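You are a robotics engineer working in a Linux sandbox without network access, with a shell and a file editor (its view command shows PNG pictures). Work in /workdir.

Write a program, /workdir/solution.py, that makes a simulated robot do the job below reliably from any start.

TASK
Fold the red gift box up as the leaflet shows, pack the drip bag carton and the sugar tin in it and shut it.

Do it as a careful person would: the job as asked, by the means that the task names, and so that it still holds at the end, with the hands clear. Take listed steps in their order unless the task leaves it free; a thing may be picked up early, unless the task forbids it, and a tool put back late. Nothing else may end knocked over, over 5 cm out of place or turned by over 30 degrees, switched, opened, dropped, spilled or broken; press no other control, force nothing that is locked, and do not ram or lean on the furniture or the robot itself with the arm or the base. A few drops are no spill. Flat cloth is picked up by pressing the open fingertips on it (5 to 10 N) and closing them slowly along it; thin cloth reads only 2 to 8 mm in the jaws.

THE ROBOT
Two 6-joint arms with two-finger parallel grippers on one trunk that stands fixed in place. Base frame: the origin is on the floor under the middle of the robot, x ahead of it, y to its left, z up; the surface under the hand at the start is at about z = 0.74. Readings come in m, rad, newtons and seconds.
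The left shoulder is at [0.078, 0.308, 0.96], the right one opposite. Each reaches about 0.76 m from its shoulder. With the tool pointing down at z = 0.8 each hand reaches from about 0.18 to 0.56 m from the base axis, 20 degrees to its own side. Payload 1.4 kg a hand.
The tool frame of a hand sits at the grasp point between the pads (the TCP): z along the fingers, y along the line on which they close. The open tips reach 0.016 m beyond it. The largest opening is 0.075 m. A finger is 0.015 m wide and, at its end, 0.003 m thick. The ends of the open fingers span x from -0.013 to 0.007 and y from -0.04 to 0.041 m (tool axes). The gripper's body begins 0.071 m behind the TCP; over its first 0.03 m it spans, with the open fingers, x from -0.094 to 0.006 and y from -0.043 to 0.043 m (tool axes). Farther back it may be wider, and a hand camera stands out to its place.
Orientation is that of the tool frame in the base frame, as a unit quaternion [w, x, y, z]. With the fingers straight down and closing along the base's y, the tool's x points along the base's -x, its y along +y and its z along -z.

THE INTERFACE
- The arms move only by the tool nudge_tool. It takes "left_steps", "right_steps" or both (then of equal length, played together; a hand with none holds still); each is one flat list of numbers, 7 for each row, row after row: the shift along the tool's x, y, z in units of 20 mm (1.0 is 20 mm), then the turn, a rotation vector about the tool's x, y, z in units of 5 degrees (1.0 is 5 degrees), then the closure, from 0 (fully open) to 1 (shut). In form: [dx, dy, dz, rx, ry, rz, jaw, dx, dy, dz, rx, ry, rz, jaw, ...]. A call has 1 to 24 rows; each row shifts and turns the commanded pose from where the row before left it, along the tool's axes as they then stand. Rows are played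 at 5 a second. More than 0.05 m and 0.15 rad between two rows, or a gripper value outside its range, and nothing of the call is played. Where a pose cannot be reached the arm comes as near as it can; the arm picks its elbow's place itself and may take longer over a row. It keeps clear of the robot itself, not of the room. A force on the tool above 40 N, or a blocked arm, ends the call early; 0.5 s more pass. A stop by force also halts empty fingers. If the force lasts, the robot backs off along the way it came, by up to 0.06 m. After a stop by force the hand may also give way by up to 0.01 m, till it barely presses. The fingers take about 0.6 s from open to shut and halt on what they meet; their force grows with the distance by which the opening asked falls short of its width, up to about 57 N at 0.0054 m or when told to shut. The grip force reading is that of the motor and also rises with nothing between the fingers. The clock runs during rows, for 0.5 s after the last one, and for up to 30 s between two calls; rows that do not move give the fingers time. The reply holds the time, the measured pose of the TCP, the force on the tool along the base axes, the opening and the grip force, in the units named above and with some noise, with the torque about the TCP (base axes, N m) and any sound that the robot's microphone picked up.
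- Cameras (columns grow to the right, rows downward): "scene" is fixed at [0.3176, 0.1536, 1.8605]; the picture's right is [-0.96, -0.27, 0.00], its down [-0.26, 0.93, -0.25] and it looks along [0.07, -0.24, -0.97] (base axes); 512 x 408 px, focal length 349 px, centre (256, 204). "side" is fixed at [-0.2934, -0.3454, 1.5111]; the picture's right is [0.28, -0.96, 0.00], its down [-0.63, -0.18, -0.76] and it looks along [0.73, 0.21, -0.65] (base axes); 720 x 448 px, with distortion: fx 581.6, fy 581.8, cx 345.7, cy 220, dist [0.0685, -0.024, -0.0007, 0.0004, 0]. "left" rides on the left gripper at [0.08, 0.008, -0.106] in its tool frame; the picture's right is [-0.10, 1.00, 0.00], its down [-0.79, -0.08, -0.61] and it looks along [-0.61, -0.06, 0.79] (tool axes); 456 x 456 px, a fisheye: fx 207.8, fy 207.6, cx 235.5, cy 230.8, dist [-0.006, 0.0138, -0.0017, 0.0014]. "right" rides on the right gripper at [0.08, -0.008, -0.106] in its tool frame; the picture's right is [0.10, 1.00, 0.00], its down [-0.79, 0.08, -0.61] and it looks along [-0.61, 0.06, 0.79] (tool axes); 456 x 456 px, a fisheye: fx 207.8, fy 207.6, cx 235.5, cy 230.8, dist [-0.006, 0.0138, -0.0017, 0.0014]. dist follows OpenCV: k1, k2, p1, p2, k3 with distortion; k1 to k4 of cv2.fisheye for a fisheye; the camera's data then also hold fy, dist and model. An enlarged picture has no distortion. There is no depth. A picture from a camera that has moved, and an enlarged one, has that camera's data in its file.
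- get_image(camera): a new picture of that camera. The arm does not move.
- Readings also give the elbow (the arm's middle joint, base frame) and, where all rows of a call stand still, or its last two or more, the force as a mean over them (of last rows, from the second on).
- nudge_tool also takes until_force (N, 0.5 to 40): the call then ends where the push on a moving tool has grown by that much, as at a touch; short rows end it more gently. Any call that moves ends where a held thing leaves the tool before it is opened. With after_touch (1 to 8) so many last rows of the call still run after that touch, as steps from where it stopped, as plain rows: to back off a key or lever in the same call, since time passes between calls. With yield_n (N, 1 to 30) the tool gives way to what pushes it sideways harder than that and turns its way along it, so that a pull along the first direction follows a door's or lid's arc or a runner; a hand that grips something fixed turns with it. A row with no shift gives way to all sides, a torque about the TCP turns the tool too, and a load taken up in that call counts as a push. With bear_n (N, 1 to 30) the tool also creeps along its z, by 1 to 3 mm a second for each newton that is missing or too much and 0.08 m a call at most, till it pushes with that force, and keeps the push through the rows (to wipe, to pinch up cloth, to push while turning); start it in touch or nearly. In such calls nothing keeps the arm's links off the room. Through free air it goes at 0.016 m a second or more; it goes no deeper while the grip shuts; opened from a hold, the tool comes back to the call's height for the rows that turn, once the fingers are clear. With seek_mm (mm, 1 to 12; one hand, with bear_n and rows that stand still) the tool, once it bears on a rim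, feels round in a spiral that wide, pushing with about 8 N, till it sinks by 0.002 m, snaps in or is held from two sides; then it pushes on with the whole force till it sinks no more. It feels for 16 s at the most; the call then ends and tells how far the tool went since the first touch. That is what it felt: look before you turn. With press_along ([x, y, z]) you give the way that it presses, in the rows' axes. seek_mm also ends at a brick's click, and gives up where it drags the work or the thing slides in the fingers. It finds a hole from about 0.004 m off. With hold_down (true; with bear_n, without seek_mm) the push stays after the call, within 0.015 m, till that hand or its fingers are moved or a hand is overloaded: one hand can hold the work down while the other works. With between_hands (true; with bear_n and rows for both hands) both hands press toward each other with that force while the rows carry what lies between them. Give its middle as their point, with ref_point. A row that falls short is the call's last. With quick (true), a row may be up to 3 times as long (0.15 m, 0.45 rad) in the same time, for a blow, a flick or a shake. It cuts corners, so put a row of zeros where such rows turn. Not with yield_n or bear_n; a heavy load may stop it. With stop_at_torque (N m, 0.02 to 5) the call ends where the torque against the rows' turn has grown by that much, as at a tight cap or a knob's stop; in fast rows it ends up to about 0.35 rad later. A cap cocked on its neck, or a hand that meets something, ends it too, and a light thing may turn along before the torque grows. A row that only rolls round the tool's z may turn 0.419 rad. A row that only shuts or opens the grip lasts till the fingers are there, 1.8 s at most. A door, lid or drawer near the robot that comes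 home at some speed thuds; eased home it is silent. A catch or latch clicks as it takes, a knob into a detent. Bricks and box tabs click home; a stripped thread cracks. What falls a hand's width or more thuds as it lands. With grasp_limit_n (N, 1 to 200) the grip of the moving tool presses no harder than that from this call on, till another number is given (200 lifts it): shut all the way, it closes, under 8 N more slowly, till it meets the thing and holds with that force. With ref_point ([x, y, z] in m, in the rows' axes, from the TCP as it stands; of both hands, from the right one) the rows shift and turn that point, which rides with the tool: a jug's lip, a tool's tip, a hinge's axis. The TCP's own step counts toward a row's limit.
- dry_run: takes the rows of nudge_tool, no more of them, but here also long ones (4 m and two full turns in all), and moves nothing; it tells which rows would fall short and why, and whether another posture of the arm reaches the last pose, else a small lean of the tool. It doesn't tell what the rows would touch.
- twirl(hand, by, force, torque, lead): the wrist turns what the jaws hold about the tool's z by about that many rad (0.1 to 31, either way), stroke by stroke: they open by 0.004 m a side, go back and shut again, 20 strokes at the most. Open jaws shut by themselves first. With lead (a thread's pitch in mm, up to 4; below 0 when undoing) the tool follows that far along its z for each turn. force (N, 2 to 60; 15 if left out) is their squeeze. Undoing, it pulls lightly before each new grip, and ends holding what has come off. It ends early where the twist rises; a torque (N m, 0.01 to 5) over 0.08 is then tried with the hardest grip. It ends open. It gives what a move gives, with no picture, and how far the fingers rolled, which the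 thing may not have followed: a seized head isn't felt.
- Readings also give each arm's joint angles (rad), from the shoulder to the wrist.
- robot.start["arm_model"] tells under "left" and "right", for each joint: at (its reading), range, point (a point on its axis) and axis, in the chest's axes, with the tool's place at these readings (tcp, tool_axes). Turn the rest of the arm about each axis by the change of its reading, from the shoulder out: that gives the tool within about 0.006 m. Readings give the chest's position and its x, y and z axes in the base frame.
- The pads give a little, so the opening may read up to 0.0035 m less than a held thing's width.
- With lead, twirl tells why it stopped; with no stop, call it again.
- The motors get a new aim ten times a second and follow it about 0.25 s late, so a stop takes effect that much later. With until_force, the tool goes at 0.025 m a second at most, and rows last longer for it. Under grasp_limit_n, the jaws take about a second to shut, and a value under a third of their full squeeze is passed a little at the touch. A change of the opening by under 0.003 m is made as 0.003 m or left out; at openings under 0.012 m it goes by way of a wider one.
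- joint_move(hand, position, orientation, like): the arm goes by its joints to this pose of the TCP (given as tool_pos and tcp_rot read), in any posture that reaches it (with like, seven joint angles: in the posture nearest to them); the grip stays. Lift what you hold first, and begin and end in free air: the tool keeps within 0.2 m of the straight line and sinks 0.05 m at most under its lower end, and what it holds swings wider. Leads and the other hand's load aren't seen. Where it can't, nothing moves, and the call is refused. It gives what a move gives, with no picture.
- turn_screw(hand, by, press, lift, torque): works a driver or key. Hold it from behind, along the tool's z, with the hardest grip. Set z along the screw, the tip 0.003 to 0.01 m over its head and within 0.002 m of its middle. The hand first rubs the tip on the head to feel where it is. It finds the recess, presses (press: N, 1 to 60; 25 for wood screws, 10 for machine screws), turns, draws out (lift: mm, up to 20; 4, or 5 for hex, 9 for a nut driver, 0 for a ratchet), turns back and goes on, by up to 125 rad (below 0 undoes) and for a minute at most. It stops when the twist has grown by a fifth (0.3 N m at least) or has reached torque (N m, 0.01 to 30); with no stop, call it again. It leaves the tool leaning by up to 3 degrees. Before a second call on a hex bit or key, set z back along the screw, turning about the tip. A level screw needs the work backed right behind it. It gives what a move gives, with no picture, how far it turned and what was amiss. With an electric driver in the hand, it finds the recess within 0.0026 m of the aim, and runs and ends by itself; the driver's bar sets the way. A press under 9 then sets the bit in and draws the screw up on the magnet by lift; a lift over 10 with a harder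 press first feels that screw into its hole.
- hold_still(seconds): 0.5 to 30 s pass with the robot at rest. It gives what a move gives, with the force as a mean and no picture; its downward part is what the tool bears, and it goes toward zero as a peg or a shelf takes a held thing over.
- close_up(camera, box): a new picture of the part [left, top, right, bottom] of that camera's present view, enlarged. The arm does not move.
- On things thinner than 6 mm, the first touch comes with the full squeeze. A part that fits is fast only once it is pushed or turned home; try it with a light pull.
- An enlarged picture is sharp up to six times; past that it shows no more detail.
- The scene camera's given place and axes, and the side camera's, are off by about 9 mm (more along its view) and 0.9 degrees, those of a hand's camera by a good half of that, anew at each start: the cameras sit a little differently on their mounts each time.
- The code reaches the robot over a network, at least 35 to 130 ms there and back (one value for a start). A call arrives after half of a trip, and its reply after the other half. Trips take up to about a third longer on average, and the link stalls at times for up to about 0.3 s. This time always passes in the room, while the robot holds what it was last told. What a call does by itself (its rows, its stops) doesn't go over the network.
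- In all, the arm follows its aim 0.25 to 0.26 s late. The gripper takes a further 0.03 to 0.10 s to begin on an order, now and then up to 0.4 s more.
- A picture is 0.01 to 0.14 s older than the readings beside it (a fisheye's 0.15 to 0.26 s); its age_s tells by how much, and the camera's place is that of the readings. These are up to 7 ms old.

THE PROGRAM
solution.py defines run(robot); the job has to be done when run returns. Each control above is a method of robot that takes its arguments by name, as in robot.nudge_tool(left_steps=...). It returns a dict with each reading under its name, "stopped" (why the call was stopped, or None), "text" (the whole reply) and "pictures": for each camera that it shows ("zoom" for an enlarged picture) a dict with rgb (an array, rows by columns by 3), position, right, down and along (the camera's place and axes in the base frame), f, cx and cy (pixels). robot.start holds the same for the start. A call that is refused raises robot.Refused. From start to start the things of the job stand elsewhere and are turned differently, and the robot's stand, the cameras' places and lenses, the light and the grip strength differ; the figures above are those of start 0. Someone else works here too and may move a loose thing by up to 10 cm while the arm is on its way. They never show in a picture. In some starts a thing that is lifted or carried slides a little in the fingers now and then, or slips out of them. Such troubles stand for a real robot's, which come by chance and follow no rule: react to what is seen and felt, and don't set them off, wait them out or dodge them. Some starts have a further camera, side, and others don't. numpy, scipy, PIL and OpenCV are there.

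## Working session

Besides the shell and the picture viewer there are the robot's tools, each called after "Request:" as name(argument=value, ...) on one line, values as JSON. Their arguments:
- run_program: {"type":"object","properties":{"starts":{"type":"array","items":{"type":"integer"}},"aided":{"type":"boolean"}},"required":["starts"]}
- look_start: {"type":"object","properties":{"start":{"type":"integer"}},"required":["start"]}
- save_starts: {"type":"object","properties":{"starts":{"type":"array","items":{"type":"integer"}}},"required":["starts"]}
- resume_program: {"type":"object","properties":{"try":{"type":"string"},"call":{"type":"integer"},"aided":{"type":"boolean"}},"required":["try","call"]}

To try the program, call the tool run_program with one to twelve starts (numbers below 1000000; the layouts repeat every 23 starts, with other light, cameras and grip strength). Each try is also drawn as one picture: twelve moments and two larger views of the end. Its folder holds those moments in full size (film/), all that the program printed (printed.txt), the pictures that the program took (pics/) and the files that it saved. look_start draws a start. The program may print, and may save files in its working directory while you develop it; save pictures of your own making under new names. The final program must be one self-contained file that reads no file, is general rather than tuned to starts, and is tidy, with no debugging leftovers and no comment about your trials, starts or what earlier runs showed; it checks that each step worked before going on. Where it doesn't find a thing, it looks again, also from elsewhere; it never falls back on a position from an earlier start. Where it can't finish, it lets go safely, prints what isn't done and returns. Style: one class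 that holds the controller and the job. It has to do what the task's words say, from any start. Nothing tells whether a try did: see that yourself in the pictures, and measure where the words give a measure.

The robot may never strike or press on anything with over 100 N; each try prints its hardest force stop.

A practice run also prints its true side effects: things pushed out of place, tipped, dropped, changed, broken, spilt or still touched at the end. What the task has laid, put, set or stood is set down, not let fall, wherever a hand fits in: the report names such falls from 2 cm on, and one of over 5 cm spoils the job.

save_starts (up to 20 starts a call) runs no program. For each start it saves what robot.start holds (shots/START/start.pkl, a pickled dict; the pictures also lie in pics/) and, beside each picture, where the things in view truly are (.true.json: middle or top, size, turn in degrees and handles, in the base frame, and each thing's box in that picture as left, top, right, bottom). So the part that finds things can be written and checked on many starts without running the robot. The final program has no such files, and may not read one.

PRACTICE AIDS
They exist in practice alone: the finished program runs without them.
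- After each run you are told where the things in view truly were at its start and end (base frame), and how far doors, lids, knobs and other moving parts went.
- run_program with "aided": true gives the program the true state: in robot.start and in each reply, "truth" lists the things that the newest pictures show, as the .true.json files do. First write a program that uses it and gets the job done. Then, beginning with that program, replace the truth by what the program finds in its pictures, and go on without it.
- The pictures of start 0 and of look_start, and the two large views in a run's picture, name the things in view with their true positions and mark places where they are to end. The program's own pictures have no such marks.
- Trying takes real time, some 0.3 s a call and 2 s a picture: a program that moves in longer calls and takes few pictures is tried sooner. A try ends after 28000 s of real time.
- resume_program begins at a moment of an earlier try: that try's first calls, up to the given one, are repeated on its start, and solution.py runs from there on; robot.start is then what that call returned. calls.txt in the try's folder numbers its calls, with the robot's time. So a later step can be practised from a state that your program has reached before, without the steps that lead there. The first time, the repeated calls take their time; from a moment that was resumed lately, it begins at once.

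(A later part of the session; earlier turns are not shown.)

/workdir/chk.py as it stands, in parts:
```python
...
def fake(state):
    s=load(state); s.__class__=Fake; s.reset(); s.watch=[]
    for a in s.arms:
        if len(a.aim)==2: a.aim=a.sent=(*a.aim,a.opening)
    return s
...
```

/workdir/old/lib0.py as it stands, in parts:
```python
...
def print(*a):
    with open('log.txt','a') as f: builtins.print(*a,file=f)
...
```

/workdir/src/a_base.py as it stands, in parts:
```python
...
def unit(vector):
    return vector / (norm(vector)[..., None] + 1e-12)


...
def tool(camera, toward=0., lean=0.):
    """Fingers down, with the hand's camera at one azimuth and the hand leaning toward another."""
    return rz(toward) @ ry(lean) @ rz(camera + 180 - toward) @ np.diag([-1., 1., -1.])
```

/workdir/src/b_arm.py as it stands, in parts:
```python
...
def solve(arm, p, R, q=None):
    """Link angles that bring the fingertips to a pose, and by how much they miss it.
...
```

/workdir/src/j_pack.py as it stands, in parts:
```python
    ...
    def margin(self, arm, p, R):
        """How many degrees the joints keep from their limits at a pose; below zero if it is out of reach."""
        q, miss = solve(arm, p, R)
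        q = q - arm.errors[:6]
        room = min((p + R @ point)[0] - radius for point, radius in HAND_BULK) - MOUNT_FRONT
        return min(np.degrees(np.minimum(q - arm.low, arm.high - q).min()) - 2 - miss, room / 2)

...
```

```bash
cd /workdir && cat src/h_walls.py src/i_sides.py src/j_pack.py
```

```text
    # ------------------------------------------------------------ ways to fold a panel

    def on_panel(self, name, angle, radius, aside=0.):
        """A point in a panel folded to this angle, the way from its crease to that point, and the way it folds."""
        panel = PANELS[name]
        R, t = frames({**self.box, name: angle})[name]
        return R @ (panel.crease + radius * panel.out + aside * abs(cross(panel.out, UP))) + t, R @ panel.out, R[:, 2]

    def against(self, name, angle, radius, aside, R, force=0., step=6, face=1):
        """A waypoint at which the shut fingertips push on the outer (1) or inner (-1) face of a panel at this angle."""
        p, _, normal = self.on_panel(name, angle, radius, aside)
        return way(p - face * (HALF + abs(normal @ R[:, :2]) @ [6, 2.5]) * normal, R, 0, face * force * normal, step)

    def height(self, name):
        """How high a panel's far edge stands over the table."""
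        return self.on_panel(name, self.box[name], PANELS[name].length)[0][2] - self.box['z']

    def hold_down(self, arm, p, R, force, height=90):
        self.move(arm, *self.over(arm, p, R, 0, height), way(p + 12 * UP, step=15), way(p, step=5),
                  way(force=self.along(*force), step=12))

    def lift_edge(self, arm, name, length, aside, camera, angle, push):
        """Sets a flat run of panels aslant: one finger's pad presses on its cut edge and rolls up with it."""
        out = self.on_panel(name, 0, length)[1]

        def at_edge(a, off=NONE, push=0., lift=0., step=5.):
            edge, radial, normal = self.on_panel(name, a, length, aside)
            R = tool(self.box['yaw'] + camera, azimuth(out), max(12 - a, -10))
            finger = R[:, 1] * np.sign(R[:, 1] @ out) * 17
            return way(edge - HALF * normal - finger + off, R, 34, lift * normal - push * radial, step)

        landing = at_edge(0, 8 * out)
        self.move(arm, *self.over(arm, landing.p, landing.R, 34, 90), at_edge(0, 8 * out + 12 * UP, step=20))
        self.move(arm, landing, way(rest=2), at_edge(0, 8 * out, 0, -3), at_edge(0, NONE, 2, -2.5, 3),
                  at_edge(0, NONE, max(push, 7), -2.5))
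        self.move(arm, at_edge(0, NONE, push, -1))
        give = (arm.p - self.felt(arm)) @ out
        for a in np.arange(4, angle + 1, 4):
            self.move(arm, at_edge(a, NONE, push, .5, 2.5))
            if (arm.p - self.felt(arm)) @ self.on_panel(name, a, 0)[1] > give + 5:
                break
        self.wait(10)
        self.move(arm, at_edge(a, NONE, 3, 0, 10), at_edge(a, 30 * out, step=15))

    def overfold(self, arm, name, radius, aside, turn, start, goal, force, dwell):
        """Pushes a panel round to well past its place, holds it there for its crease to set, and lets it back."""
        def touching(a, push=0., step=6):
            return self.against(name, a, radius, aside, turn(a), push, step)

        self.move(arm, *[touching(a, force * share) for a, share in zip(np.linspace(start, goal - 25, 9), np.linspace(.2, 1, 9))])
        for _ in range(12):
            normal = self.on_panel(name, goal - 10, 0)[2]
            short = np.degrees((touching(goal).p - self.felt(arm)) @ normal / radius)
            if short < 2 or force > 23:
                break
            force = max(force, self.push(arm) @ normal + .5)
            self.move(arm, touching(goal - max(0, short - 25), force, 4))
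        self.wait(dwell)
        self.box[name] = .59 * goal
        self.move(arm, *[touching(goal - back, min(force, 5) * share, 8)
                         for back, share in ((10, .7), (25, .4), (40, .2), (55, 0), (70, 0), (85, 0))])

    def pinch(self, arm):
        """Shuts the fingers slowly on a panel."""
        self.move(arm, *[way(opening=opening) for opening in np.linspace(arm.opening, 0, 8)], way(rest=3))
        if not .6 < self.gap(arm) < 4.5:
            raise Setback('the fingers did not shut on one panel')

    # ------------------------------------------------------------ front and back wall, with the blank lying sideways

    def lengthwise(self, toward, lean):
        return self.hand(90 + 90 * self.hind.sign, toward, lean)

    def slant_lid(self, attempt):
        self.hold_down(self.fore, self.at(0, 100, HALF), self.lengthwise(-90, 40), (0, 3, -24), 130)
        self.lift_edge(self.hind, 'lid', 156.6, 0, 90 + 90 * self.hind.sign, 32, 10 + attempt)
        self.box['lid'] = 7

    def raise_front(self, attempt):
        """Rocks the blank on the lid's crease so that the front wall lifts, takes that and bends it over."""
        fore, hind = self.fore, self.hind
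        camera = 90 + 90 * hind.sign

        def gripped(tilt, angle, opening, back=0., step=10):
            crease = np.array([-20. * hind.sign, 54 - 108 * cos(tilt), 108 * sin(tilt)])
            p = crease + (26 + back) * np.array([0, -cos(angle), sin(angle)])
            R = rz(self.box['yaw']) @ rx(90 - angle) @ tool(camera, camera, 28)
            return way(self.at(*p), R, opening, step=step)

        if attempt:
            self.slant_lid(attempt)
        before, scoop = gripped(11.5, 28, 68, 75, 20), gripped(11.5, 28, 68)
        self.move(fore, *self.over(fore, before.p, before.R, 68, 90), before)
        self.hold_down(hind, self.at(0, 150, HALF), self.lengthwise(90, 20), (0, 0, -5))
        self.move(fore, way(scoop.p - self.along(0, 60), step=10), scoop)
        self.park(hind)
        self.pinch(fore)
        self.move(fore, *[gripped(0, angle, 0) for angle in np.linspace(45, 125, 7)])
        self.wait(4)
        self.move(fore, *[gripped(0, angle, 0) for angle in (105, 85, 72)], way(opening=30, rest=4),
                  gripped(0, 72, 30, 60))
        self.box['front'] = 72

    def push_front_over(self, attempt):
        def turn(a):
            return self.lengthwise(-90, np.interp(a, [60, 130], [48, 25]))

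        aside = -22 * self.hind.sign
        self.move(self.fore, *self.reach(self.fore, self.against('front', 40, 48, aside, turn(0)).p, turn(0)))
        self.hold_down(self.hind, self.at(aside, 36, HALF), self.lengthwise(90, 30), (0, 0, -18))
        self.overfold(self.fore, 'front', 48, aside, turn, 50, 150 + 4 * attempt, 4, 8)

    def draw_back_up(self, attempt):
        """Takes the tuck flap and draws the back wall upright by it. It springs back to about half of that."""
        hind, camera = self.hind, 90 + 90 * self.hind.sign

        def gripped(opening=0, pull=0., away=0., step=12, **angles):
            box = {**self.box, **angles}
            R, t = frames(box)['tuck']
            turn = rz(box['yaw']) @ rx(max(box['back'] + box['lid'] + box['tuck'], 28) - 90) @ tool(camera, camera, 25)
            return way(R @ [0, 236, 0] + t - away * turn[:, 2], turn, opening, pull * (R[:, 1] + R[:, 2] / 2), step)

        self.hold_down(self.fore, self.at(0, -12, HALF), self.lengthwise(-90, 25), (0, 0, -22))
        back = self.box['back'] + max(0, self.box['z'] + 30 - gripped().p[2]) / 3.1
        before = gripped(60, away=70, step=20, back=back)
        self.move(hind, *self.over(hind, before.p, before.R, 60, 130), before,
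                  way(gripped(back=back).p + self.along(0, 62), step=10), gripped(60, step=8, back=back))
        self.pinch(hind)
        self.move(hind, *[gripped(pull=3, back=a, lid=10, tuck=-3) for a in np.linspace(22, 92, 6)])
        self.wait(15)
        self.move(hind, *[gripped(back=a, lid=9, tuck=0) for a in (75, 60, 45)], way(opening=30, rest=4),
                  gripped(30, away=70, back=45, lid=9, tuck=0))
        self.box['back'] = 45

    def push_back_over(self, attempt):
        def turn(a):
            return self.lengthwise(90, np.interp(a, [60, 130], [63, 42]))

        self.hold_down(self.fore, self.at(0, -12, HALF), self.lengthwise(-90, 25), (0, 0, -22))
        self.move(self.hind, way(self.at(0, 290, 90), turn(0), 0), way(self.at(0, 250, 36), step=20),
                  way(self.at(0, 130, 30), step=15))
        self.overfold(self.hind, 'back', 53, 0, turn, 40, 155 + 4 * attempt, 4, 8)
        self.move(self.hind, way(self.at(0, 240, 50), step=15))
        self.box['lid'] = -30

    def turn_box(self, attempt):
        """Slides the box by its front wall to where it stands between the hands, its lid away from the robot."""
        arm = self.hind

        def gripped(share, opening=0, away=0., step=12):
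            box = {**self.box, **{key: self.box[key] + share * wrap(self.home[key] - self.box[key], period)
                                  for key, period in (('x', 4000), ('y', 4000), ('yaw', 360))}}
            R = rz(box['yaw']) @ tool(90 + 90 * arm.sign, 90 + 90 * arm.sign, 35)
            return way(self.at(-25 * arm.sign, -55, 26, box) - away * R[:, 2], R, opening, step=step)

        above = gripped(0, 36, 70, 20)
        self.move(arm, way([300, 150 * arm.sign, self.box['z'] + 250], above.R, 36),
                  way([*gripped(0, away=130).p[:2], self.box['z'] + 240]), above, gripped(0, 36))
        self.pinch(arm)
        self.move(arm, *map(gripped, np.linspace(0, 1, 7)[1:]))
        self.move(arm, way(opening=30, rest=4), gripped(1, 30, 80))
        self.box.update(self.home, z=self.box['z'])
        self.stand_by(arm)

    # ------------------------------------------------------------ ears and side walls

    def sided(self, arm, camera, toward, lean):
        """A turn of the right hand at the box's right side, or its mirror image for the left."""
        return self.hand(*[90 + (90 - angle) * arm.sign for angle in (camera, toward)], lean)

    def beside(self, arm, x, y, z):
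        """A point of the box frame, with x toward this arm's side."""
        return self.at(-arm.sign * x, y, z)

    def stand_by(self, arm, height=110):
        self.move(arm, *self.rise(arm, height), way(self.beside(arm, 200, -20, height + 10)))

    def hold_floor(self, arm):
        self.hold_down(arm, self.beside(arm, 35, 8, HALF + 3), self.sided(arm, -15, -30, 37), (0, 0, -15), 100)

    def ear_turn(self, arm, wall, angle=0):
        if wall == 'front':
            return self.sided(arm, -158, 3, 32)
        return self.sided(arm, *[np.interp(angle, [0, 80], ends) for ends in ((-100, -158), (-5, -48), (63, 42))])

    def fold_ears(self, attempt, arm):
        self.hold_floor(self.other(arm))
        for wall, sign in (('back', 1), ('front', -1)):
            name = f'{arm.name} {wall} ear'
            if self.box[name] < 72:
                self.move(arm, *self.reach(arm, self.beside(arm, 115, 112 * sign, 18), self.ear_turn(arm, wall)),
                          way(self.beside(arm, 119, 65 * sign, 16), step=12))
                self.overfold(arm, name, 36, 69 * sign, lambda a: self.ear_turn(arm, wall, a), -5, 150 + 5 * attempt, 1.5, 5)

    def is_plumb(self, wall):
        """A wall that leans in is in the way of the sides' tops. One that leans out holds its ears too high."""
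        return 85 < self.box[wall] < 90.5

    def set_walls(self, attempt):
        arm = self.right
        self.hold_floor(self.left)
        for wall in ('back', 'front'):
            if self.is_plumb(wall):
                continue
            now, face = self.box[wall], np.sign(88 - self.box[wall])
            radius, aside, *turn = {('back', 1): (37, 80, -95, 8, 63), ('back', -1): (50, 45, -120, -70, 35),
                                    ('front', 1): (48, 65, -75, -50, 35), ('front', -1): (50, 45, -150, 30, 25)}[wall, face]

            def touching(angle, force=0.):
                return self.against(wall, angle, radius, aside, self.sided(arm, *turn), force, 4, face)

            clear = touching(now - 18 * face)
            self.move(arm, *self.reach(arm, clear.p, clear.R))
            self.trace(arm, touching(now - 5 * face), *[touching(87 + face * (attempt - 2.5), 1.2 + 1.2 * face)] * 5)
            self.move(arm, clear)
            self.box[wall] = 88

    def across_side(self, arm, x, z, lean, opening, force=(0, 0), step=7):
        """A waypoint that puts the inner finger's tip at a place in the side wall's cross section."""
        R = rz(self.box['yaw']) @ ry(-arm.sign * lean) @ tool(-90, -90, 28)
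        p = self.beside(arm, x + opening / 2 * cos(lean), -8, z - opening / 2 * sin(lean))
        return way(p, R, opening, self.along(-arm.sign * force[0], 0, force[1]), step)

    def under_side(self, arm, *angles, inset=0):
        radii = np.interp(angles, [10, 20, 35, 50], [108, 103, 99, 97]) - inset
        return [self.across_side(arm, 96 + r * cos(a), r * sin(a), 38, max(0, a - 35), (-sin(a), cos(a)))
                for a, r in zip(angles, radii)]

    def slant_side(self, attempt, arm):
        self.hold_floor(self.other(arm))
        self.lift_edge(arm, f'{arm.name} outer', 123, -40, -90, 28, 8.2 + attempt)
        self.box[f'{arm.name} top'] = 13

    def fold_side(self, attempt, arm):
        self.hold_floor(self.other(arm))
        self.raise_side(arm)
        self.roll_side(arm)
        self.box.update({f'{arm.name} {name}': 90 for name in ('outer', 'top', 'inner')})
        self.latch_side(arm)

    def raise_side(self, arm):
        """Scoops a slanting side up. It springs back half way."""
        above = self.across_side(arm, 235, 20, 38, 0, step=20)
        self.move(arm, *self.over(arm, above.p, above.R, 0, 70), above)
        self.move(arm, self.across_side(arm, 235, 6, 38, 0, step=12), self.across_side(arm, 208, 6, 38, 0, step=5),
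                  *self.under_side(arm, 10, 20, 35, 50, 65, 80, 92, 100, 80, 60, 45))

    def roll_side(self, arm):
        """Rolls a side's inner wall over the ears and squeezes its tabs into their slots."""
        def rolled(a, radius, push, draw=0):
            x, z = 93 + radius * cos(a) + 2 * sin(a), 59 + radius * sin(a) - 2 * cos(a)
            lean = np.interp(a, [180, 220, 245], [38, 24, 8])
            return self.across_side(arm, x, z, lean, max((99 - x) / cos(lean), 50 * (a < 180)),
                                    ((draw * cos(a) - push * sin(a)) * (a < 180), push * cos(a) + draw * sin(a)), 5)

        self.move(arm, *self.under_side(arm, 35), *self.under_side(arm, 35, 50, 65, 80, 92, inset=13))
        self.move(arm, *[rolled(a, 25, np.interp(a, [105, 220], [2, 6])) for a in np.linspace(105, 220, 9)])
        self.wait(8)
        self.move(arm, *[rolled(a, radius, 4, 2) for a, radius in ((225, 32), (235, 36), (245, 36))])

    def latch_side(self, arm):
        """Squeezes a side's tabs over their slots, draws them in with a light grip and presses them home by the ridge."""
        clicks = self.clicks
        self.move(self.other(arm), way(force=-4 * UP, step=10))
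        for _ in range(3):
            self.move(arm, self.across_side(arm, 66, 11, 0, 31, (0, -3), 4), way(rest=2))
            self.move(arm, *[self.across_side(arm, min(96 - opening, 90), 11, 0, opening, step=4) for opening in (22, 14, 0)],
                      way(rest=5))
            if self.gap(arm) < 11:
                break
        off = dot(self.felt(arm) - arm.p, self.along(1, 0)) * self.along(1, 0)
        for grip in (13, 9):
            self.move(arm, way(force=-21 * UP, step=8, rest=4), grasp_limit_n=grip)
        self.move(arm, way(arm.p + off, step=12), way(opening=30, rest=4), way(arm.p + off + 64 * UP, step=12),
                  grasp_limit_n=200)
        ridge = self.beside(arm, 88, 0, 61) + off
        self.move(arm, way(ridge + 14 * UP, self.sided(arm, -130, -60, 20), 0, rest=3))
        self.settle(arm)
        self.move(arm, way(arm.p - 13 * UP, step=4), way(force=-23 * UP, step=6))
        self.move(arm, way(step=10), way(arm.p + 30 * UP, step=10))
        if self.clicks == clicks:
            raise Setback('the tabs did not click')
        self.latched.add(arm.name)

    # ------------------------------------------------------------ the carton and the tin

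    def spot(self, thing, arm, p):
        """Looks closely for a thing around a point. Tells whether it is there."""
        for _ in range(3):
            score, found, yaw = search_thing(self.view_from(arm, p, 120), thing, grid_around(p, 120, 2), 3)
            if score > .62 and norm(found - p) < 45:
                self.places[thing.name] = found, yaw
                return True
            if score < .4 or norm(found - p) < 45:
                break
            p = found
        return False

    def find_thing(self, thing):
        """Finds a thing on the table, from above or else through the hands' cameras, moving them if need be."""
        for x, y in ((270, 450), (380, 330), (300, 180)):
            for arm in self.arms:
                self.move(arm, *self.over(arm, np.array([x, y * arm.sign, 1000 - (x - 270) / 2]), tool(180), WIDE, 120))
            self.wait(.5)
            for arm in (None, *self.arms):
                score, p, _ = search_thing(self.view_from(arm), thing, table_grid(self.box['z'] + THING_HEIGHT), 9)
                if score > .45 and self.spot(thing, arm, p):
                    return
        raise Trouble(f'the {thing.name} was not found')

    def nearest_arm(self, thing):
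        return self.left if self.places[thing.name][0][1] > 0 else self.right

    def margin(self, arm, p, R):
        """How many degrees the joints keep from their limits at a pose; below zero if it is out of reach."""
        q, miss = solve(arm, p, R)
        q = q - arm.errors[:6]
        room = min((p + R @ point)[0] - radius for point, radius in HAND_BULK) - MOUNT_FRONT
        return min(np.degrees(np.minimum(q - arm.low, arm.high - q).min()) - 2 - miss, room / 2)

    def choose_grip(self, arm, places, leans):
        """For each place and turn of a thing, the turn of a hand that holds it across; and the joints' margin."""
        def best_turn(p, yaw, lean):
            turns = [tool(camera, camera, lean) for camera in (yaw, yaw + 180)]
            margins = [min(self.margin(arm, p + height * UP, R) for height in (0, 70)) for R in turns]
            return turns[np.argmax(margins)], max(margins)

        options = [list(zip(*[best_turn(*place, lean) for place in places])) for lean in leans]
        turns, margins = options[np.argmax([min(15, *margins) - abs(lean) / 5 for (_, margins), lean in zip(options, leans)])]
        return turns, min(margins)

    def take(self, arm, thing, goal, leans):
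        """Lifts a thing just off the table. Gives the turn of the hand that will lay it as the goal asks."""
        def grip():
            p, yaw = self.places[thing.name]
            p = np.array([*p[:2], self.box['z'] + 5])
            turns, margin = self.choose_grip(arm, [(p, yaw), goal], leans)
            if margin < -4:
                raise Setback(f'the {thing.name} is out of reach')
            return p, *turns

        p, first, _ = grip()
        self.move(arm, *self.over(arm, p, first, WIDE, 70), way(rest=3))
        if not self.spot(thing, arm, self.places[thing.name][0]):
            raise Setback(f'the {thing.name} is no longer there')
        p, first, last = grip()
        self.move(arm, way(p + 70 * UP, first), way(p + 25 * UP))
        self.move(arm, way(p, step=6))
        self.settle(arm)
        self.move(arm, way(opening=62), way(opening=0, rest=8), grasp_limit_n=thing.squeeze)
        self.carry(arm, thing, way(arm.p + 14 * UP, step=6))
        return last

    def carry(self, arm, thing, *points):
        for point in points:
            self.move(arm, point)
            if not 48 < self.gap(arm) < 60:
                raise Setback(f'the {thing.name} is not in the fingers')

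    def set_down(self, arm, thing, p):
        self.carry(arm, thing, way(p + 12 * UP, step=12))
        self.move(arm, way(p, force=-2 * UP, step=4), way(rest=2), way(opening=64, rest=4))
        self.move(arm, way(step=10), way(arm.p + 85 * UP, step=12), grasp_limit_n=200)
        self.places[thing.name] = p + 13 * UP, azimuth(arm.R[:, 0])

    def work_area(self):
        """A mask on the table's grid of where the card or the hands are yet to sweep low over the table."""
        x, y = self.home['x'], self.hind.sign * 290
        areas = [laid(oblong(400, 560), x, 0, 0), laid(oblong(500, 400), x, 0, 0), laid(oblong(130, 180), x, y, 0)]
        for share in np.linspace(0, 1, 12) if self.box['back'] < 45 else ():
            pose = self.on_the_way(self.sideways, share)
            areas += [laid(1.1 * panel.outline, pose['x'], pose['y'], pose['yaw']) for panel in PANELS.values()]
        return stamp(table_grid(0), *areas)

    def is_handy(self, thing):
        """Whether a thing is out of the way, and can be taken so that it will lie lengthwise in the box."""
        p, yaw = self.places[thing.name]
        places = [(p - 13 * UP, yaw), (self.at(0, 0, 8, self.home), self.home['yaw'])]
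        return (not (stamp(table_grid(0), laid(oblong(*THING_OUTLINE), *p[:2], yaw)) * self.work_area()).any()
                and self.choose_grip(self.nearest_arm(thing), places, PACKING_LEANS)[1] > 0)

    def put_aside(self, attempt, thing):
        arm, (p, yaw), grid = self.nearest_arm(thing), self.places[thing.name], table_grid(self.box['z'] + 5)
        free = np.maximum(self.bare_table, stamp(grid, laid(oblong(130, 85), *p[:2], yaw))) > self.work_area()
        room, distance = 4 * cv2.distanceTransform(free.astype(np.uint8), cv2.DIST_L2, 5), norm((grid - arm.points[0])[..., :2])
        strain = np.maximum(abs(distance - 400) - 70, 350 - grid[..., 0]).clip(0)
        cost = 30 * (75 - room).clip(0) + strain ** 2 / 8 + norm(grid - p)
        goal = grid.reshape(-1, 3)[cost.argmin()]
        yaw = azimuth(goal - arm.points[0]) + np.clip(wrap(yaw - azimuth(goal - arm.points[0]), 180), -45, 45)
        self.carry(arm, thing, way(goal + 14 * UP, self.take(arm, thing, (goal, yaw), range(-20, 61, 5)), step=15))
        self.set_down(arm, thing, goal)

    def put_in(self, attempt, thing, level):
        arm, goal = self.nearest_arm(thing), self.at(0, 2, HALF + 6.5 + level)
        last = self.take(arm, thing, (goal, self.box['yaw']), PACKING_LEANS)
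        self.carry(arm, thing, way(self.beside(arm, 260, -5, 19), last, step=20), way(self.beside(arm, 170, -5, 84), step=15),
                   way(self.at(0, 0, 84), step=15))
        self.set_down(arm, thing, goal)

    def is_packed(self, thing):
        p, yaw = self.places[thing.name]
        corners = laid(oblong(*THING_OUTLINE), *self.in_box_frame(p)[:2], yaw - self.box['yaw'])
        return (abs(corners) < [90, 60]).all()
```

```bash
cd /workdir && cat src/k_lid.py src/l_job.py dev.py tv.py vs.py mk S main.tmp ed.py
```

```text
    # ------------------------------------------------------------ the lid

    def on_tuck(self, arm, lid, tuck=0., opening=0, away=0., press=0., step=12):
        """A waypoint that has the tuck flap between the fingers, from this arm's side."""
        placed = frames({**self.box, 'lid': lid, 'tuck': tuck})
        R, t = placed['tuck']
        camera, slope = 90 + 90 * arm.sign, self.box['back'] + lid + tuck
        turn = rz(self.box['yaw']) @ rx(slope - 90) @ rz(arm.sign * max(0, 108 - slope) * .45) @ tool(camera, camera, 63)
        return way(R @ [-45 * arm.sign, 238, 0] + t - away * turn[:, 2], turn, opening, -press * placed['lid'][0][:, 1], step)

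    def hold_lid_upright(self, arm):
        """Takes the tuck flap and draws the lid forward by it, while the other hand holds the box down by a corner."""
        other, lid, tuck = self.other(arm), self.box['lid'], self.box['tuck']
        self.hold_down(other, self.beside(other, 91, -26, 62), self.sided(other, -152, -62, 42), (0, 0, -14), 110)
        entry = self.on_tuck(arm, lid, tuck)
        self.move(arm, *self.reach(arm, entry.p, entry.R, 65, 150))
        self.move(arm, *[self.on_tuck(arm, angle, tuck, opening) for angle, opening in np.linspace((lid, 65), (18, 20), 6)])
        self.box['lid'] = 18
        self.pinch(arm)
        self.move(arm, self.on_tuck(arm, 18, tuck, press=7, step=6))

    def let_lid_go(self, arm, lid, tuck):
        self.move(arm, self.on_tuck(arm, lid, tuck, press=2), way(opening=30, rest=4), self.on_tuck(arm, lid, tuck, 30, 130))
        self.box.update(lid=lid, tuck=tuck)

    def fold_wing(self, attempt, arm):
        def turn(a):
            return self.sided(arm, *[np.interp(a, [0, 130], ends) for ends in ((-100, -150), (-10, -70), (63, 63))])

        name = f'{arm.name} wing'
        self.hold_lid_upright(self.other(arm))
        self.stand_by(arm)
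        self.move(arm, *self.reach(arm, self.against(name, -35, 45, 175, turn(0)).p, turn(0)))
        self.overfold(arm, name, 37, 175, turn, -10, 160 + 3 * attempt, 2.5, 5)
        self.stand_by(arm, 150)
        self.let_lid_go(self.other(arm), 5, self.box['tuck'])

    def fold_tuck(self, attempt):
        self.hold_lid_upright(self.left)
        self.move(self.left, *[self.on_tuck(self.left, 18 - .42 * tuck, tuck, press=6) for tuck in np.linspace(15, 104, 7)])
        self.wait(5)
        self.move(self.left, self.on_tuck(self.left, -15, 80, press=2))
        self.let_lid_go(self.left, -3, 56)

    def shut_lid(self, attempt):
        """One finger steers the tuck flap in behind the front wall, while its fellow brings the lid down.

        The other hand backs the box.
        """
        left, right = self.arms

        def touching(name, radius, lid, tuck, tilt, opening, force=(0, 0), away=0.):
            R = rz(self.box['yaw']) @ rx(tilt) @ tool(0, 0, 20)
            panel, t = frames({**self.box, 'back': 91, 'lid': lid, 'tuck': tuck})[name]
            across = R[:, 1] * np.sign(R[2, 1]) * (opening if name == 'tuck' else -opening) / 2
            return way(panel @ (PANELS[name].crease + [0, radius, -HALF - away]) + t + across, R, opening,
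                       self.along(0, *force), 6)

        def astride(lid, *rest):
            normal = self.along(0, -cos(lid + 1), -sin(lid + 1))
            near, far = [(touching('tuck', radius, lid, *rest).p - touching('lid', 0, lid, *rest).p) @ normal for radius in (0, 1)]
            return touching('tuck', min(36, near / (near - far)), lid, *rest)

        lid, tuck = self.box['lid'] + self.box['back'] - 91, self.box['tuck']
        above = touching('tuck', 36, lid, tuck, 12, 42, away=20)
        self.move(right, *self.reach(right, above.p, above.R, 42, 150), touching('tuck', 36, lid, tuck, 12, 42),
                  *[touching('tuck', 36, *angles, 42, (0, -1)) for angles in np.linspace((lid, tuck + 8, 12), (35, 72, 27), 6)[1:]])
        behind = self.against('back', 90, 48, 0, self.sided(left, -70, 12, 48))
        self.move(left, *self.reach(left, behind.p + self.along(0, 12), behind.R, height=150), behind)
        self.settle(left)
        self.move(left, way(force=self.along(0, -1)))
        self.trace(right, *[astride(*step) for step in (
            (36, 84, 30, 41, (1, -1.5)), (37, 96, 32, 40, (2, -2.5)), (40, 106, 34, 38, (2.5, -3)), (45, 113, 36, 35, (3, -3.5)),
            (51, 117, 38, 34, (3, -4)), (57, 118, 38, 34, (3, -4)), (63, 117, 38, 34, (3, -4)), (68, 114, 38, 34, (2.5, -4)),
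            (70, 108, 38, 36, (1.5, -4)))])
        for lid, tilt, force in ((70, 30, 2), (74, 18, 2), (80, 10, 2), (86, 6, 3)):
            self.move(right, touching('lid', 78, lid, 90, tilt, 44, (0, -force)))
        self.move(left, way(step=4), way(left.p + self.along(0, 15), step=6))
        self.move(right, touching('lid', 78, 89, 90, 5, 44, (0, -12)))
        self.wait(8)
        self.move(right, *self.rise(right, 140))
        self.box.update(lid=90, tuck=90)

    # ------------------------------------------------------------ the job

    def let_go(self):
        """Ends all pushing and gripping, and takes the hands away."""
        for arm in self.arms:
            self.move(arm, way(opening=min(self.gap(arm) + 12, WIDE), rest=3), grasp_limit_n=200)
        self.park(*self.arms)

    def achieve(self, goal, reached, step, *args, check=None, attempts=4):
        """Takes a step and looks at what came of it, till its goal is reached."""
        for attempt in range(attempts):
            if reached():
                return
            try:
                step(attempt, *args)
                self.park(*sorted(self.arms, key=lambda arm: norm(arm.force)))
            except Setback as setback:
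                print(f'{goal}: {setback}')
                self.let_go()
            (check or self.look)()
        if not reached():
            raise Trouble(f'{goal} failed {attempts} times')

    def choose_home(self, width, least):
        """Picks the place where the box is worked on: near the robot, but with the table under this much of it."""
        x = np.arange(least, 451.)
        inside = self.on_table([[(ahead, y) for ahead in x] for y in (-width / 2, width / 2)]).min(0)
        self.home = dict(x=x[np.minimum(inside, 56).argmax()], y=0, z=self.box['z'], yaw=-90)

    def prepare(self):
        self.park(*self.arms, height=200)
        self.calibrate(FIRST_STATIONS)
        self.bare_table, whole = find_table(self.view_from(None), self.box['z'])
        self.table = 4 * cv2.distanceTransform(whole, cv2.DIST_L2, 5)
        self.choose_home(460, 400)
        self.hind, self.fore = self.arms if cos(self.box['yaw']) > 0 else self.arms[::-1]
        self.sideways = dict(self.home, x=max(self.home['x'], 420), y=-50 * self.hind.sign, yaw=90 - 90 * self.hind.sign)
        for thing in (CARTON, TIN):
            self.make_handy(thing)
        self.achieve('sliding the flat box within reach', lambda: self.lies_at(self.sideways, 15, 6), self.drag_blank,
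                     check=self.find_blank, attempts=9)
        self.calibrate(SECOND_STATIONS)

    def check_thing(self, thing):
        if not self.spot(thing, None, self.places[thing.name][0]):
            self.find_thing(thing)

    def make_handy(self, thing):
        self.find_thing(thing)
        self.achieve(f'putting the {thing.name} aside', lambda: self.is_handy(thing), self.put_aside, thing,
                     check=lambda: self.check_thing(thing))

    def bring_home(self):
        self.achieve('turning the box', lambda: self.lies_at(self.home, 22, 8), self.turn_box)

    def fold_walls(self):
        self.achieve('slanting the lid', lambda: self.height('tuck') > 16, self.slant_lid)
        self.achieve('raising the front wall', lambda: self.box['front'] > 52, self.raise_front)
        self.achieve('creasing the front wall', lambda: self.box['front'] > 86, self.push_front_over)
        self.achieve('slanting the lid', lambda: self.height('tuck') > 10, self.slant_lid)
        self.achieve('raising the back wall', lambda: self.box['back'] > 35, self.draw_back_up)
        self.achieve('creasing the back wall', lambda: self.box['back'] > 86, self.push_back_over)

    def fold_sides(self):
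        for arm in self.arms:
            self.bring_home()
            self.achieve(f'folding the {arm.name} ears',
                         lambda: min(self.box[f'{arm.name} {wall} ear'] for wall in ('front', 'back')) >= 72, self.fold_ears, arm)
        self.achieve('setting the walls upright', lambda: self.is_plumb('front') and self.is_plumb('back'), self.set_walls,
                     attempts=7)
        for arm in (self.right, self.left):
            self.bring_home()
            self.achieve(f'slanting the {arm.name} side', lambda: self.height(f'{arm.name} inner') > 9, self.slant_side, arm)
            self.achieve(f'folding the {arm.name} side', lambda: arm.name in self.latched, self.fold_side, arm)

    def pack(self):
        self.choose_home(100, 392)
        self.bring_home()
        for thing, level in ((CARTON, 0), (TIN, THING_HEIGHT)):
            self.make_handy(thing)
            self.achieve(f'packing the {thing.name}', lambda: self.is_packed(thing), self.put_in, thing, level,
                         check=lambda: (self.look(), self.check_thing(thing)))

    def shut(self):
        for arm in self.arms:
            self.bring_home()
            self.achieve(f'folding the {arm.name} wing', lambda: self.box[f'{arm.name} wing'] > 88, self.fold_wing, arm)
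        self.achieve('folding the tuck flap', lambda: self.box['tuck'] > 42, self.fold_tuck)
        self.achieve('shutting the lid', lambda: self.box['lid'] + self.box['back'] > 176, self.shut_lid, attempts=1)

    def work(self):
        stages = [('the walls are not up', self.prepare), ('the walls are not up', self.fold_walls),
                  ('the sides are not folded', self.fold_sides), ('the things are not packed', self.pack),
                  ('the lid is not shut', self.shut)]
        for done, (_, stage) in enumerate(stages):
            try:
                stage()
            except (Trouble, Setback, self.robot.Refused) as why:
                print(f'Not finished ({why}):', ', '.join(dict(stages[done:])))
                self.let_go()
                return
        print('The box is folded, packed and shut.')


def run(robot):
    GiftPacker(robot).work()


# ================================================================ DEV ONLY
import pickle, sys, time, builtins, traceback, glob, copy
sys.path.insert(0, '/workdir')
np.set_printoptions(suppress=True, linewidth=220, precision=1)
def log(*a):
    with open('log.txt', 'a') as f: builtins.print(*a, file=f)
TN = {'front wall': 'front', 'back wall': 'back', 'lid': 'lid', 'tuck flap': 'tuck'}
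for _s in ('left', 'right'):
    for _a, _b in (('front ear', 'front ear'), ('back ear', 'back ear'), ('outer wall', 'outer'), ('wall top', 'top'), ('inner wall', 'inner'), ('lid wing', 'wing')): TN[f'{_s} {_a}'] = f'{_s} {_b}'
def short(n): return ''.join(w[0] for w in n.split()).upper() if ' ' in n else n
class Proxy:
    def __init__(s, robot): s._r = robot; s.n = 0; s.start = robot.start; s.Refused = robot.Refused; s.T = {}; s.heard = []; s.note(robot.start)
    raw = []
    def note(s, r):
        s.raw = s.raw[-3:] + [np.asarray(p['rgb']) for p in r.get('pictures', {}).values()]
        for t in r.get('truth', []): s.T[TN.get(t['name'].replace('red gift box ', ''), t['name'])] = t
        if r.get('stopped'): log('   STOPPED', s.n, r['stopped'])
        for l in r.get('text', '').split('\n'):
            if 'short' in l: log('   SHORT', s.n, l[:260])
            if re.search('click|thud|sound|heard|crack', l): log('   HEARD', s.n, l[:160])
    def __getattr__(s, k):
        def f(**kw):
            s.n += 1; r = getattr(s._r, k)(**kw); s.note(r); return r
        return f
class Dev(GiftPacker):
    verbose = False
    def angles(s): return {k: t['now'] for k, t in s.robot.T.items() if 'now' in t and k in PANELS}
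    def tell(s, *a):
        T = s.robot.T; b = T.get('red gift box'); pose = ''
        if b and hasattr(s, 'gauge'): pose = 'dbox %s' % (np.r_[rz(-s.box['yaw']) @ (np.array(b['centre']) * 1000 + s.gauge[:3] - s.at(0, 0)), wrap(b['yaw'] + s.gauge[3] - s.box['yaw']), b['tilt']].round().astype(int))
        if pose == getattr(s, 'oldpose', ''): pose = ''
        else: s.oldpose = pose
        A = s.angles(); old = getattr(s, 'told', {}); s.told = {k: v if abs(v - old.get(k, 0)) > .9 else old.get(k, 0) for k, v in A.items()}
        log(f'[{s.robot.n}]', *a, pose, ' '.join(f'{short(k)}={v:.0f}' for k, v in sorted(A.items()) if abs(v - old.get(k, 0)) > .9))
    def set_gauge(s):
        b = s.robot.T.get('red gift box')
        if b: s.gauge = np.r_[s.at(0, 0) - np.array(b['centre']) * 1000, wrap(s.box['yaw'] - b['yaw'])]; log('gauge', s.gauge)
    def cheat(s): s.box.update(s.angles())
    def relocate(s):
        b = s.robot.T['red gift box']; x, y, _ = np.array(b['centre']) * 1000 + s.gauge[:3]; s.box.update(x=x, y=y, yaw=b['yaw'] + s.gauge[3]); s.cheat()
    aid = True; looks = 0
    def calibrate(s, st): super().calibrate(st); s.set_gauge(); s.tell('cal', [len(x.sights) for x in s.sessions], 'real %.0f' % (time.time() - T0))
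    def look(s):
        s.wait(.5); P = rims(frames(s.box))[0]; c = (P.min(0) + P.max(0)) / 2; s.robot.raw = []
        views = [s.view_from(a, c, norm(P - c).max() + 15) for a in (None, *s.arms)]
        guess = dict(s.box); s.relocate(); s.looks += 1
        for v, im in zip(views, s.robot.raw): v.image = cv2.imencode('.png', im)[1]
        pickle.dump((views, guess, dict(s.box), s.goal), open(f'look{s.looks:02}.pkl', 'wb'))
    def spot(s, thing, arm, p):
        ok = super().spot(thing, arm, p); t = s.robot.T.get(thing.name)
        if t and ok:
            p, yaw = s.places[thing.name]; e = np.r_[((p - np.array(t['centre']) * 1000 - s.gauge[:3]) @ rz(t['yaw']))[:2], wrap(yaw - t['yaw'] - s.gauge[3], 180)]
            if abs(e).max() > 5: log('   spot', thing.name[:4], arm and arm.name, e.round())
        if not ok: log('   spot FAILED', thing.name, arm and arm.name)
        return ok
    def achieve(s, goal, reached, step, *a, **k):
        def logged(attempt, *a):
            s.goal = goal; s.save(f'c{s.robot.n}', f'>> {step.__name__} {attempt or ""}'); step(attempt, *a)
        super().achieve(goal, reached, logged, *a, **k)
    def wait(s, t):
        super().wait(t)
        if t > 1: s.tell('  dwell')
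    def pinch(s, arm): super().pinch(arm); s.tell('  pinch %.1f' % s.gap(arm))
    def loc(s, p): return rz(-s.box['yaw']) @ (p - s.at(0, 0))
    def order(s, arm):
        r = super().order(arm); m = solve(arm, arm.p, arm.R, arm.q)[1]
        if m > 3 and m > getattr(s, 'miss', (0,))[0]: s.miss = (int(m), arm.name, arm.p.round().tolist(), arm.q.round(2).tolist())
        return r
    def play(s, plans, **kw):
        ok = super().play(plans, **kw)
        if hasattr(s, 'miss'): log('   IK MISS', s.robot.n, s.miss); del s.miss
        if s.verbose: s.tell(*[f'{a.name[0]} {s.loc(a.p).round().astype(int)} e{(s.loc(s.felt(a)) - s.loc(a.p)).round().astype(int)} F{(rz(-s.box["yaw"]) @ s.push(a)).round().astype(int)} o{s.gap(a):.0f}' for a, _ in plans])
        return ok
    split = False
    def move(s, arm, *points, **kw):
        if not s.split: return super().move(arm, *points, **kw)
        k = next((i for i, p in enumerate(points) if p.step <= s.split), len(points) - 1)
        return all([GiftPacker.move(s, arm, *points[:k + 1], **kw)] + [GiftPacker.move(s, arm, p, **kw) for p in points[k + 1:]])
    def shot(s, p=(0, 0, 40), r=170):
        v = s.side; P = s.at(*p); s.enlarged('side', v, project(v, P), r * v.focus[0] / norm(P - v.p))
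    def save(s, name, note='SAVED'):
        d = copy.deepcopy({k: v for k, v in s.__dict__.items() if k not in ('robot', 'reading', 'verbose', 'split')})
        for v in [v for x in d['sessions'] for _, v, _ in x.sights] + [z[0] for a in d['arms'] for z in a.sightings]: v.image = None
        for v in [d['scene'], d['side']] + [a.view for a in d['arms']]:
            if v: v.image = np.zeros(v.image.shape[:2], bool)
        pickle.dump((d, s.robot.n, s.robot.T), open(f'{name}.pkl', 'wb')); s.tell(''); log(note)
T0 = time.time()
def begin(robot, state=None):
    P = Proxy(robot)
    if state is None:
        s = Dev(P); s.side = make_view(robot.start['pictures']['side']) if 'side' in robot.start['pictures'] else None; return s
    run, name = state.split('/')
    d, P.n, T = pickle.load(open(glob.glob(f'/workdir/runs/{run}*/{name}.pkl')[0], 'rb')); P.T = {**T, **P.T}
    s = Dev.__new__(Dev); s.__dict__.update(d); s.robot = P; s.reading = robot.start
    for a in s.arms:
        if len(a.aim) == 2: a.aim = a.sent = (*a.aim, a.opening)
    return s
def run(robot):
    try: main(robot)
    except Exception: log('\n'.join(l[:150] for l in traceback.format_exc().split('\n') if not l.startswith('    '))[-700:])
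def need(s, name, lo, hi):
    v = s.angles()[name]
    if not lo <= v <= hi: s.shot(); raise Trouble(f'{name}={v}')
from vs import *
import time,sys
def short(n): return ''.join(w[0] for w in n.split()).upper() if ' ' in n else n
nv=int(sys.argv[1])
for pat in sys.argv[2:]:
  for d in sorted(glob.glob(f'runs/{pat}*')):
    prev=dict.fromkeys(PANELS,0); est=None; print(d); E=[]; t0=time.time()
    for f in sorted(glob.glob(d+'/look*.pkl')):
        views,guess,truth,goal=loadlook(f); loose=[k for k in PANELS if guess[k]!=prev[k]]
        g={**guess,**{k:est[k] for k in PANELS if est and k not in loose}}
        est=fit_folded(g,views[:nv],loose,range(-12,13,2)); prev=truth; m=mismatch(est,views[0]); o=''
        if m>4: est=fit_folded(est,views[:nv],list(PANELS)[1:],range(-12,13,2)); o='m%.0f>%.0f '%(m,mismatch(est,views[0]))
        e={k:wrap(est[k]-truth[k]) for k in est}; E.append([e[k] for k in ('x','y','yaw','front','back','lid')])
        o+=' '.join(f'{short(k)}={est[k]:.0f}/{truth[k]:.0f}' for k in est if abs(e[k])>(3 if k in ('x','y') else 2 if k in ('yaw','front','back') else 4 if k=='lid' else 8))
        if o: print(' ',f[-6:-4],o[:170],end=' |')
    if E: print('\n  median',np.median(E,0),'mad',np.median(abs(E-np.median(E,0)),0),'t %.1f'%((time.time()-t0)/len(E)))
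from off import *
import copy
def loadlook(f):
    views,guess,truth,goal=pickle.load(open(f,'rb'))[:4]
    for v in views: v.raw=cv2.imdecode(v.image,1); v.image=cv2.GaussianBlur(v.raw.astype(np.float32),(0,0),.7)
    return views,guess,truth,goal
def sheet(rows,h=300,name='m0.png'):
    rows=[np.hstack([cv2.resize(i,(i.shape[1]*h//i.shape[0],h),interpolation=cv2.INTER_AREA) for i in r]) for r in rows]
    w=max(r.shape[1] for r in rows); cv2.imwrite(name,np.vstack([np.pad(r,((0,0),(0,w-r.shape[1]),(0,0))) for r in rows])[...,::-1])
#!/bin/bash
# ./mk -> final solution; ./mk - <<E (dev main) -> dev solution
cd /workdir
if [ -z "$1" ]; then cat src/*.py > solution.py; else cat src/*.py dev.py > solution.py; cat "$1" >> solution.py; fi
python -m py_compile solution.py
#!/bin/bash
# ./S run start [from] [to] : compact log
sed -n "/${3:-.}/,/${4:-NEVER}/p" /workdir/runs/$1_start$2/log.txt | sed 's/stopped in //; s/; the commanded pose.*//; s/^\[[0-9]*\] *dwell/~/; s/  */ /g; s/ $//' | cut -c1-150 | tr '\n' '|' | sed 's/|>>/\n>>/g'; echo
def main(robot):
    s=begin(robot); s.work(); s.tell('END t=%.0f real %.0f'%(s.reading['t'],time.time()-T0))
def sub(p,a,b,c=1):
    p=p if '.' in p else __import__('glob').glob(f'/workdir/src/{p}*')[0]
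    t=open(p).read(); assert a in t,(p,a); open(p,'w').write(t.replace(a,b,c))
def cut(p,a,b,new):
    p=p if '.' in p else __import__('glob').glob(f'/workdir/src/{p}*')[0]
    t=open(p).read(); i=t.index(a); j=t.index(b,i) if b else len(t); open(p,'w').write(t[:i]+new+t[j:])
```

```bash
cd /workdir && cat off.py chk.py t.py && ls runs | tail -12 && du -sh runs && df -h . | tail -1
```

```text
# offline helper: from off import * ; s=load('018/side')
import pickle,glob,sys
exec(''.join(open(f).read() for f in sorted(glob.glob('/workdir/src/*.py'))))
np.set_printoptions(suppress=True, linewidth=220, precision=1)
def load(state):
    run,name=state.split('/'); d,n,T=pickle.load(open(glob.glob(f'/workdir/runs/{run}*/{name}.pkl')[0],'rb'))
    s=GiftPacker.__new__(GiftPacker); s.__dict__.update(d); s.T=T; return s
from off import *
import body
from scipy.spatial import cKDTree
def log(*a): pass
class Fake(GiftPacker):
    def reset(s): s.worst={}; s.n=0
    def wait(s,t): pass
    def shot(s,*a): pass
    def play(s,*a,**k): pass
    def joints(s,arm): return arm.order-arm.lag-levers(arm,arm.q)@arm.force/STIFFNESS
    def felt(s,arm): return arm.p
    def gap(s,arm): return max(arm.opening,2.2)
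    def pts(s,arm):
        q=arm.q-arm.errors[:6]; p,R=true_pose(arm,q,arm.errors); p0,_,P,A=chain(arm,arm.q); P=P+p-p0
        X,N=body.hand_pts(round(arm.opening/10)*10,arm.sign); X=[(X-TIP)@R.T+p]; N=[N]
        for n,v in body.arm_parts(P/1000,A).items():
            a,b=v[:10],v[10:]; c=np.vstack([a+(b-a)*t for t in np.linspace(0,1,12)]); X.append(c); N.append([n]*len(c))
        return np.vstack(X),np.concatenate(N)
    def note(s,k,v,info=''):
        if v<s.worst.get(k,(1e9,))[0]: s.worst[k]=(round(v),info)
    def order(s,arm):
        r=super().order(arm); p,R=true_pose(arm,arm.q-arm.errors[:6],arm.errors); s.n+=1
        at=(rz(-s.box['yaw'])@(arm.p-s.at(0,0))).round().astype(int).tolist(); w=arm.name[0]
        m=np.degrees(norm(rotvec(R@arm.R.T)))+norm(p-arm.p)
        if m>2: s.note(w+' IK',-m,f'{at} q{arm.q.round(1).tolist()}')
        if norm(arm.p-getattr(arm,'last',0))<8: return r
        arm.last=arm.p; X,N=me=s.pts(arm)
        d,n=body.plate_dist(X,N)
        if d<25: s.note(w+' plate',d,f'{n}{at}')
        d,a,b=body.pair_dist(me,s.pts(s.other(arm)))
        if d<25: s.note(w+' hands',d,f'{a}/{b}{at}')
        z=np.where(np.char.startswith(N,'f0'),99,X[:,2]-s.box['z']); i=z.argmin()
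        if z[i]<8: s.note(w+' table',z[i],f'{N[i]}{at}')
        for name,(Rp,t) in frames(s.box).items():
            if name not in s.watch: continue
            Y=(X-t)@Rp; near=np.nonzero(abs(Y[:,2])<4)[0]
            if len(near):
                dd=[-cv2.pointPolygonTest(PANELS[name].outline,tuple(Y[i,:2]),True) for i in near]; i=int(np.argmin(dd))
                if dd[i]<2: s.note(f'{w} hits {name}',dd[i],f'{N[near[i]]}{at}')
        return r
    def tell(s,*a):
        if s.worst: print(a[0],'|','; '.join(f'{k} {v[0]} {v[1]}' for k,v in s.worst.items()))
        s.reset()
def fake(state):
    s=load(state); s.__class__=Fake; s.reset(); s.watch=[]
    for a in s.arms:
        if len(a.aim)==2: a.aim=a.sent=(*a.aim,a.opening)
    return s
LID=['lid','tuck','left wing','right wing']
def panel_pts(box,names):
    out={}
    for n in names:
        o=PANELS[n].outline; x,y=np.meshgrid(np.arange(o[:,0].min(),o[:,0].max(),4),np.arange(o[:,1].min(),o[:,1].max(),4))
        g=np.array([[a,b,0] for a,b in zip(x.ravel(),y.ravel()) if cv2.pointPolygonTest(o,(float(a),float(b)),False)>=0]+list(RIMS[n][0])); R,t=frames(box)[n]; out[n]=g@R.T+t
    return cKDTree(np.vstack(list(out.values())))
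def pose(s,arm,p,R,opening=0):
    arm.q,m=solve(arm,p,R); arm.p,arm.R,arm.opening=p,R,opening
    lim=np.minimum(arm.q-arm.errors[:6]-arm.low,arm.high-arm.q+arm.errors[:6])[[0,3,4,5]].min()
    return (np.degrees(lim) if m<2 else -m)
def gaps(s,arm,tree,skip=0):
    X,N=me=s.pts(arm); far=norm(X-arm.p)>skip
    return round(tree.query(X[far])[0].min()), round((X[norm(X-arm.p)>25,2]-s.box['z']).min()), round(body.pair_dist(me,s.pts(s.other(arm)))[0]), round(body.plate_dist(X,N)[0])
from chk import *
import sys
for hx,sg in ((400,1),(425,-1)):
    s=fake('018/side'); print('====',hx,sg)
    s.hind,s.fore=s.arms[::sg]; s.home=dict(x=hx,y=0,yaw=-90); s.box.update(x=max(hx,420),y=-50*sg,yaw=90-90*sg)
    def do(f,*a,watch=[]):
        s.watch=watch; f(0,*a); s.park(*sorted(s.arms,key=lambda a:norm(a.force))); s.tell(f.__name__)
    do(s.slant_lid); do(s.raise_front); do(s.push_front_over); do(s.draw_back_up); do(s.push_back_over); do(s.turn_box)
    for a in s.arms: do(s.fold_ears,a,watch=LID)
    for w in (78,94): s.box.update(front=w,back=w); do(s.set_walls,watch=LID+['right front ear','right back ear'])
    for a in s.arms[::-1]: do(s.slant_side,a,watch=LID); do(s.fold_side,a,watch=LID)
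    for a in s.arms: do(s.fold_wing,a)
    do(s.fold_tuck); do(s.shut_lid)
066_start1
067_start25
067_start28
067_start37
068_start25
068_start28
068_start31
068_start36
068_start37
068_start44
069_start44
070_start44
1.1G	runs
/dev/vda        252G  2.6G   79G   4% /
```

```bash
cd /workdir && cat > t4.py <<'E'
from chk import *
s=fake('018/side')
for x,y,z,cam,tw,lean in [(360,380,1000,180,90,55),(330,400,1000,180,100,55),(330,400,980,190,100,50),(330,400,980,190,100,40),(320,400,960,200,100,45),(330,380,960,100,100,0),(330,380,960,100,100,25),(330,380,960,135,100,35)]:
    a=s.left; R=tool(cam,tw,lean); p=np.array([x,y,z],float); q,m=solve(a,p,R)
    c,Rc=p+R@a.camera[0],R@a.camera[1]; d=unit(np.array([420,0,790])-c)
    print((x,y,z,cam,tw,lean),'miss %.1f'%m,q.round(2).tolist(),'margin %.0f'%s.margin(a,p,R),'cam',c.round(),'off axis %.0f'%np.degrees(np.arccos(d@Rc[:,2])),'from tip %.0f'%np.degrees(np.arccos(d@unit(p-c))), (d@R).round(2).tolist())
print(s.left.low,s.left.high)
E
python t4.py
```

```text
(360, 380, 1000, 180, 90, 55) miss 77.5 [-0.63, 0.38, 1.46, 1.49, 0.77, -0.52] margin -78 cam [ 280.  484. 1065.] off axis 23 from tip 19 [-0.24, -0.09, 0.97]
(330, 400, 1000, 180, 100, 55) miss 65.7 [-0.74, 0.3, 1.56, 1.49, 0.76, -0.67] margin -66 cam [ 234.  497. 1053.] off axis 27 from tip 23 [-0.19, -0.11, 0.98]
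(330, 400, 980, 190, 100, 50) miss 45.6 [-0.71, 0.37, 1.54, 1.49, 0.84, -0.54] margin -46 cam [ 234.  483. 1053.] off axis 29 from tip 25 [-0.17, -0.21, 0.96]
(330, 400, 980, 190, 100, 40) miss 29.6 [-0.65, 0.36, 1.5, 1.49, 0.96, -0.48] margin -30 cam [ 237.  469. 1069.] off axis 31 from tip 28 [-0.17, -0.34, 0.92]
(320, 400, 960, 200, 100, 45) miss 25.1 [-0.71, 0.43, 1.56, 1.49, 0.92, -0.42] margin -25 cam [ 227.  467. 1052.] off axis 32 from tip 29 [-0.14, -0.32, 0.94]
(330, 380, 960, 100, 100, 0) miss 0.0 [-0.13, 0.07, 1.8, 1.3, 1.57, -1.52] margin 11 cam [ 323.  460. 1083.] off axis 21 from tip 25 [-0.85, 0.03, 0.53]
(330, 380, 960, 100, 100, 25) miss 0.0 [-0.4, 0.13, 1.73, 1.41, 1.15, -1.82] margin 4 cam [ 315.  504. 1037.] off axis 5 from tip 8 [-0.63, 0.03, 0.77]
(330, 380, 960, 135, 100, 35) miss 1.9 [-0.5, 0.28, 1.6, 1.49, 1.01, -1.34] margin -2 cam [ 268.  498. 1021.] off axis 12 from tip 10 [-0.48, -0.2, 0.85]
[-2.6 -1.5  0.  -1.5  0.  -2.1] [3.  2.1 3.1 1.5 3.1 2.1]
```

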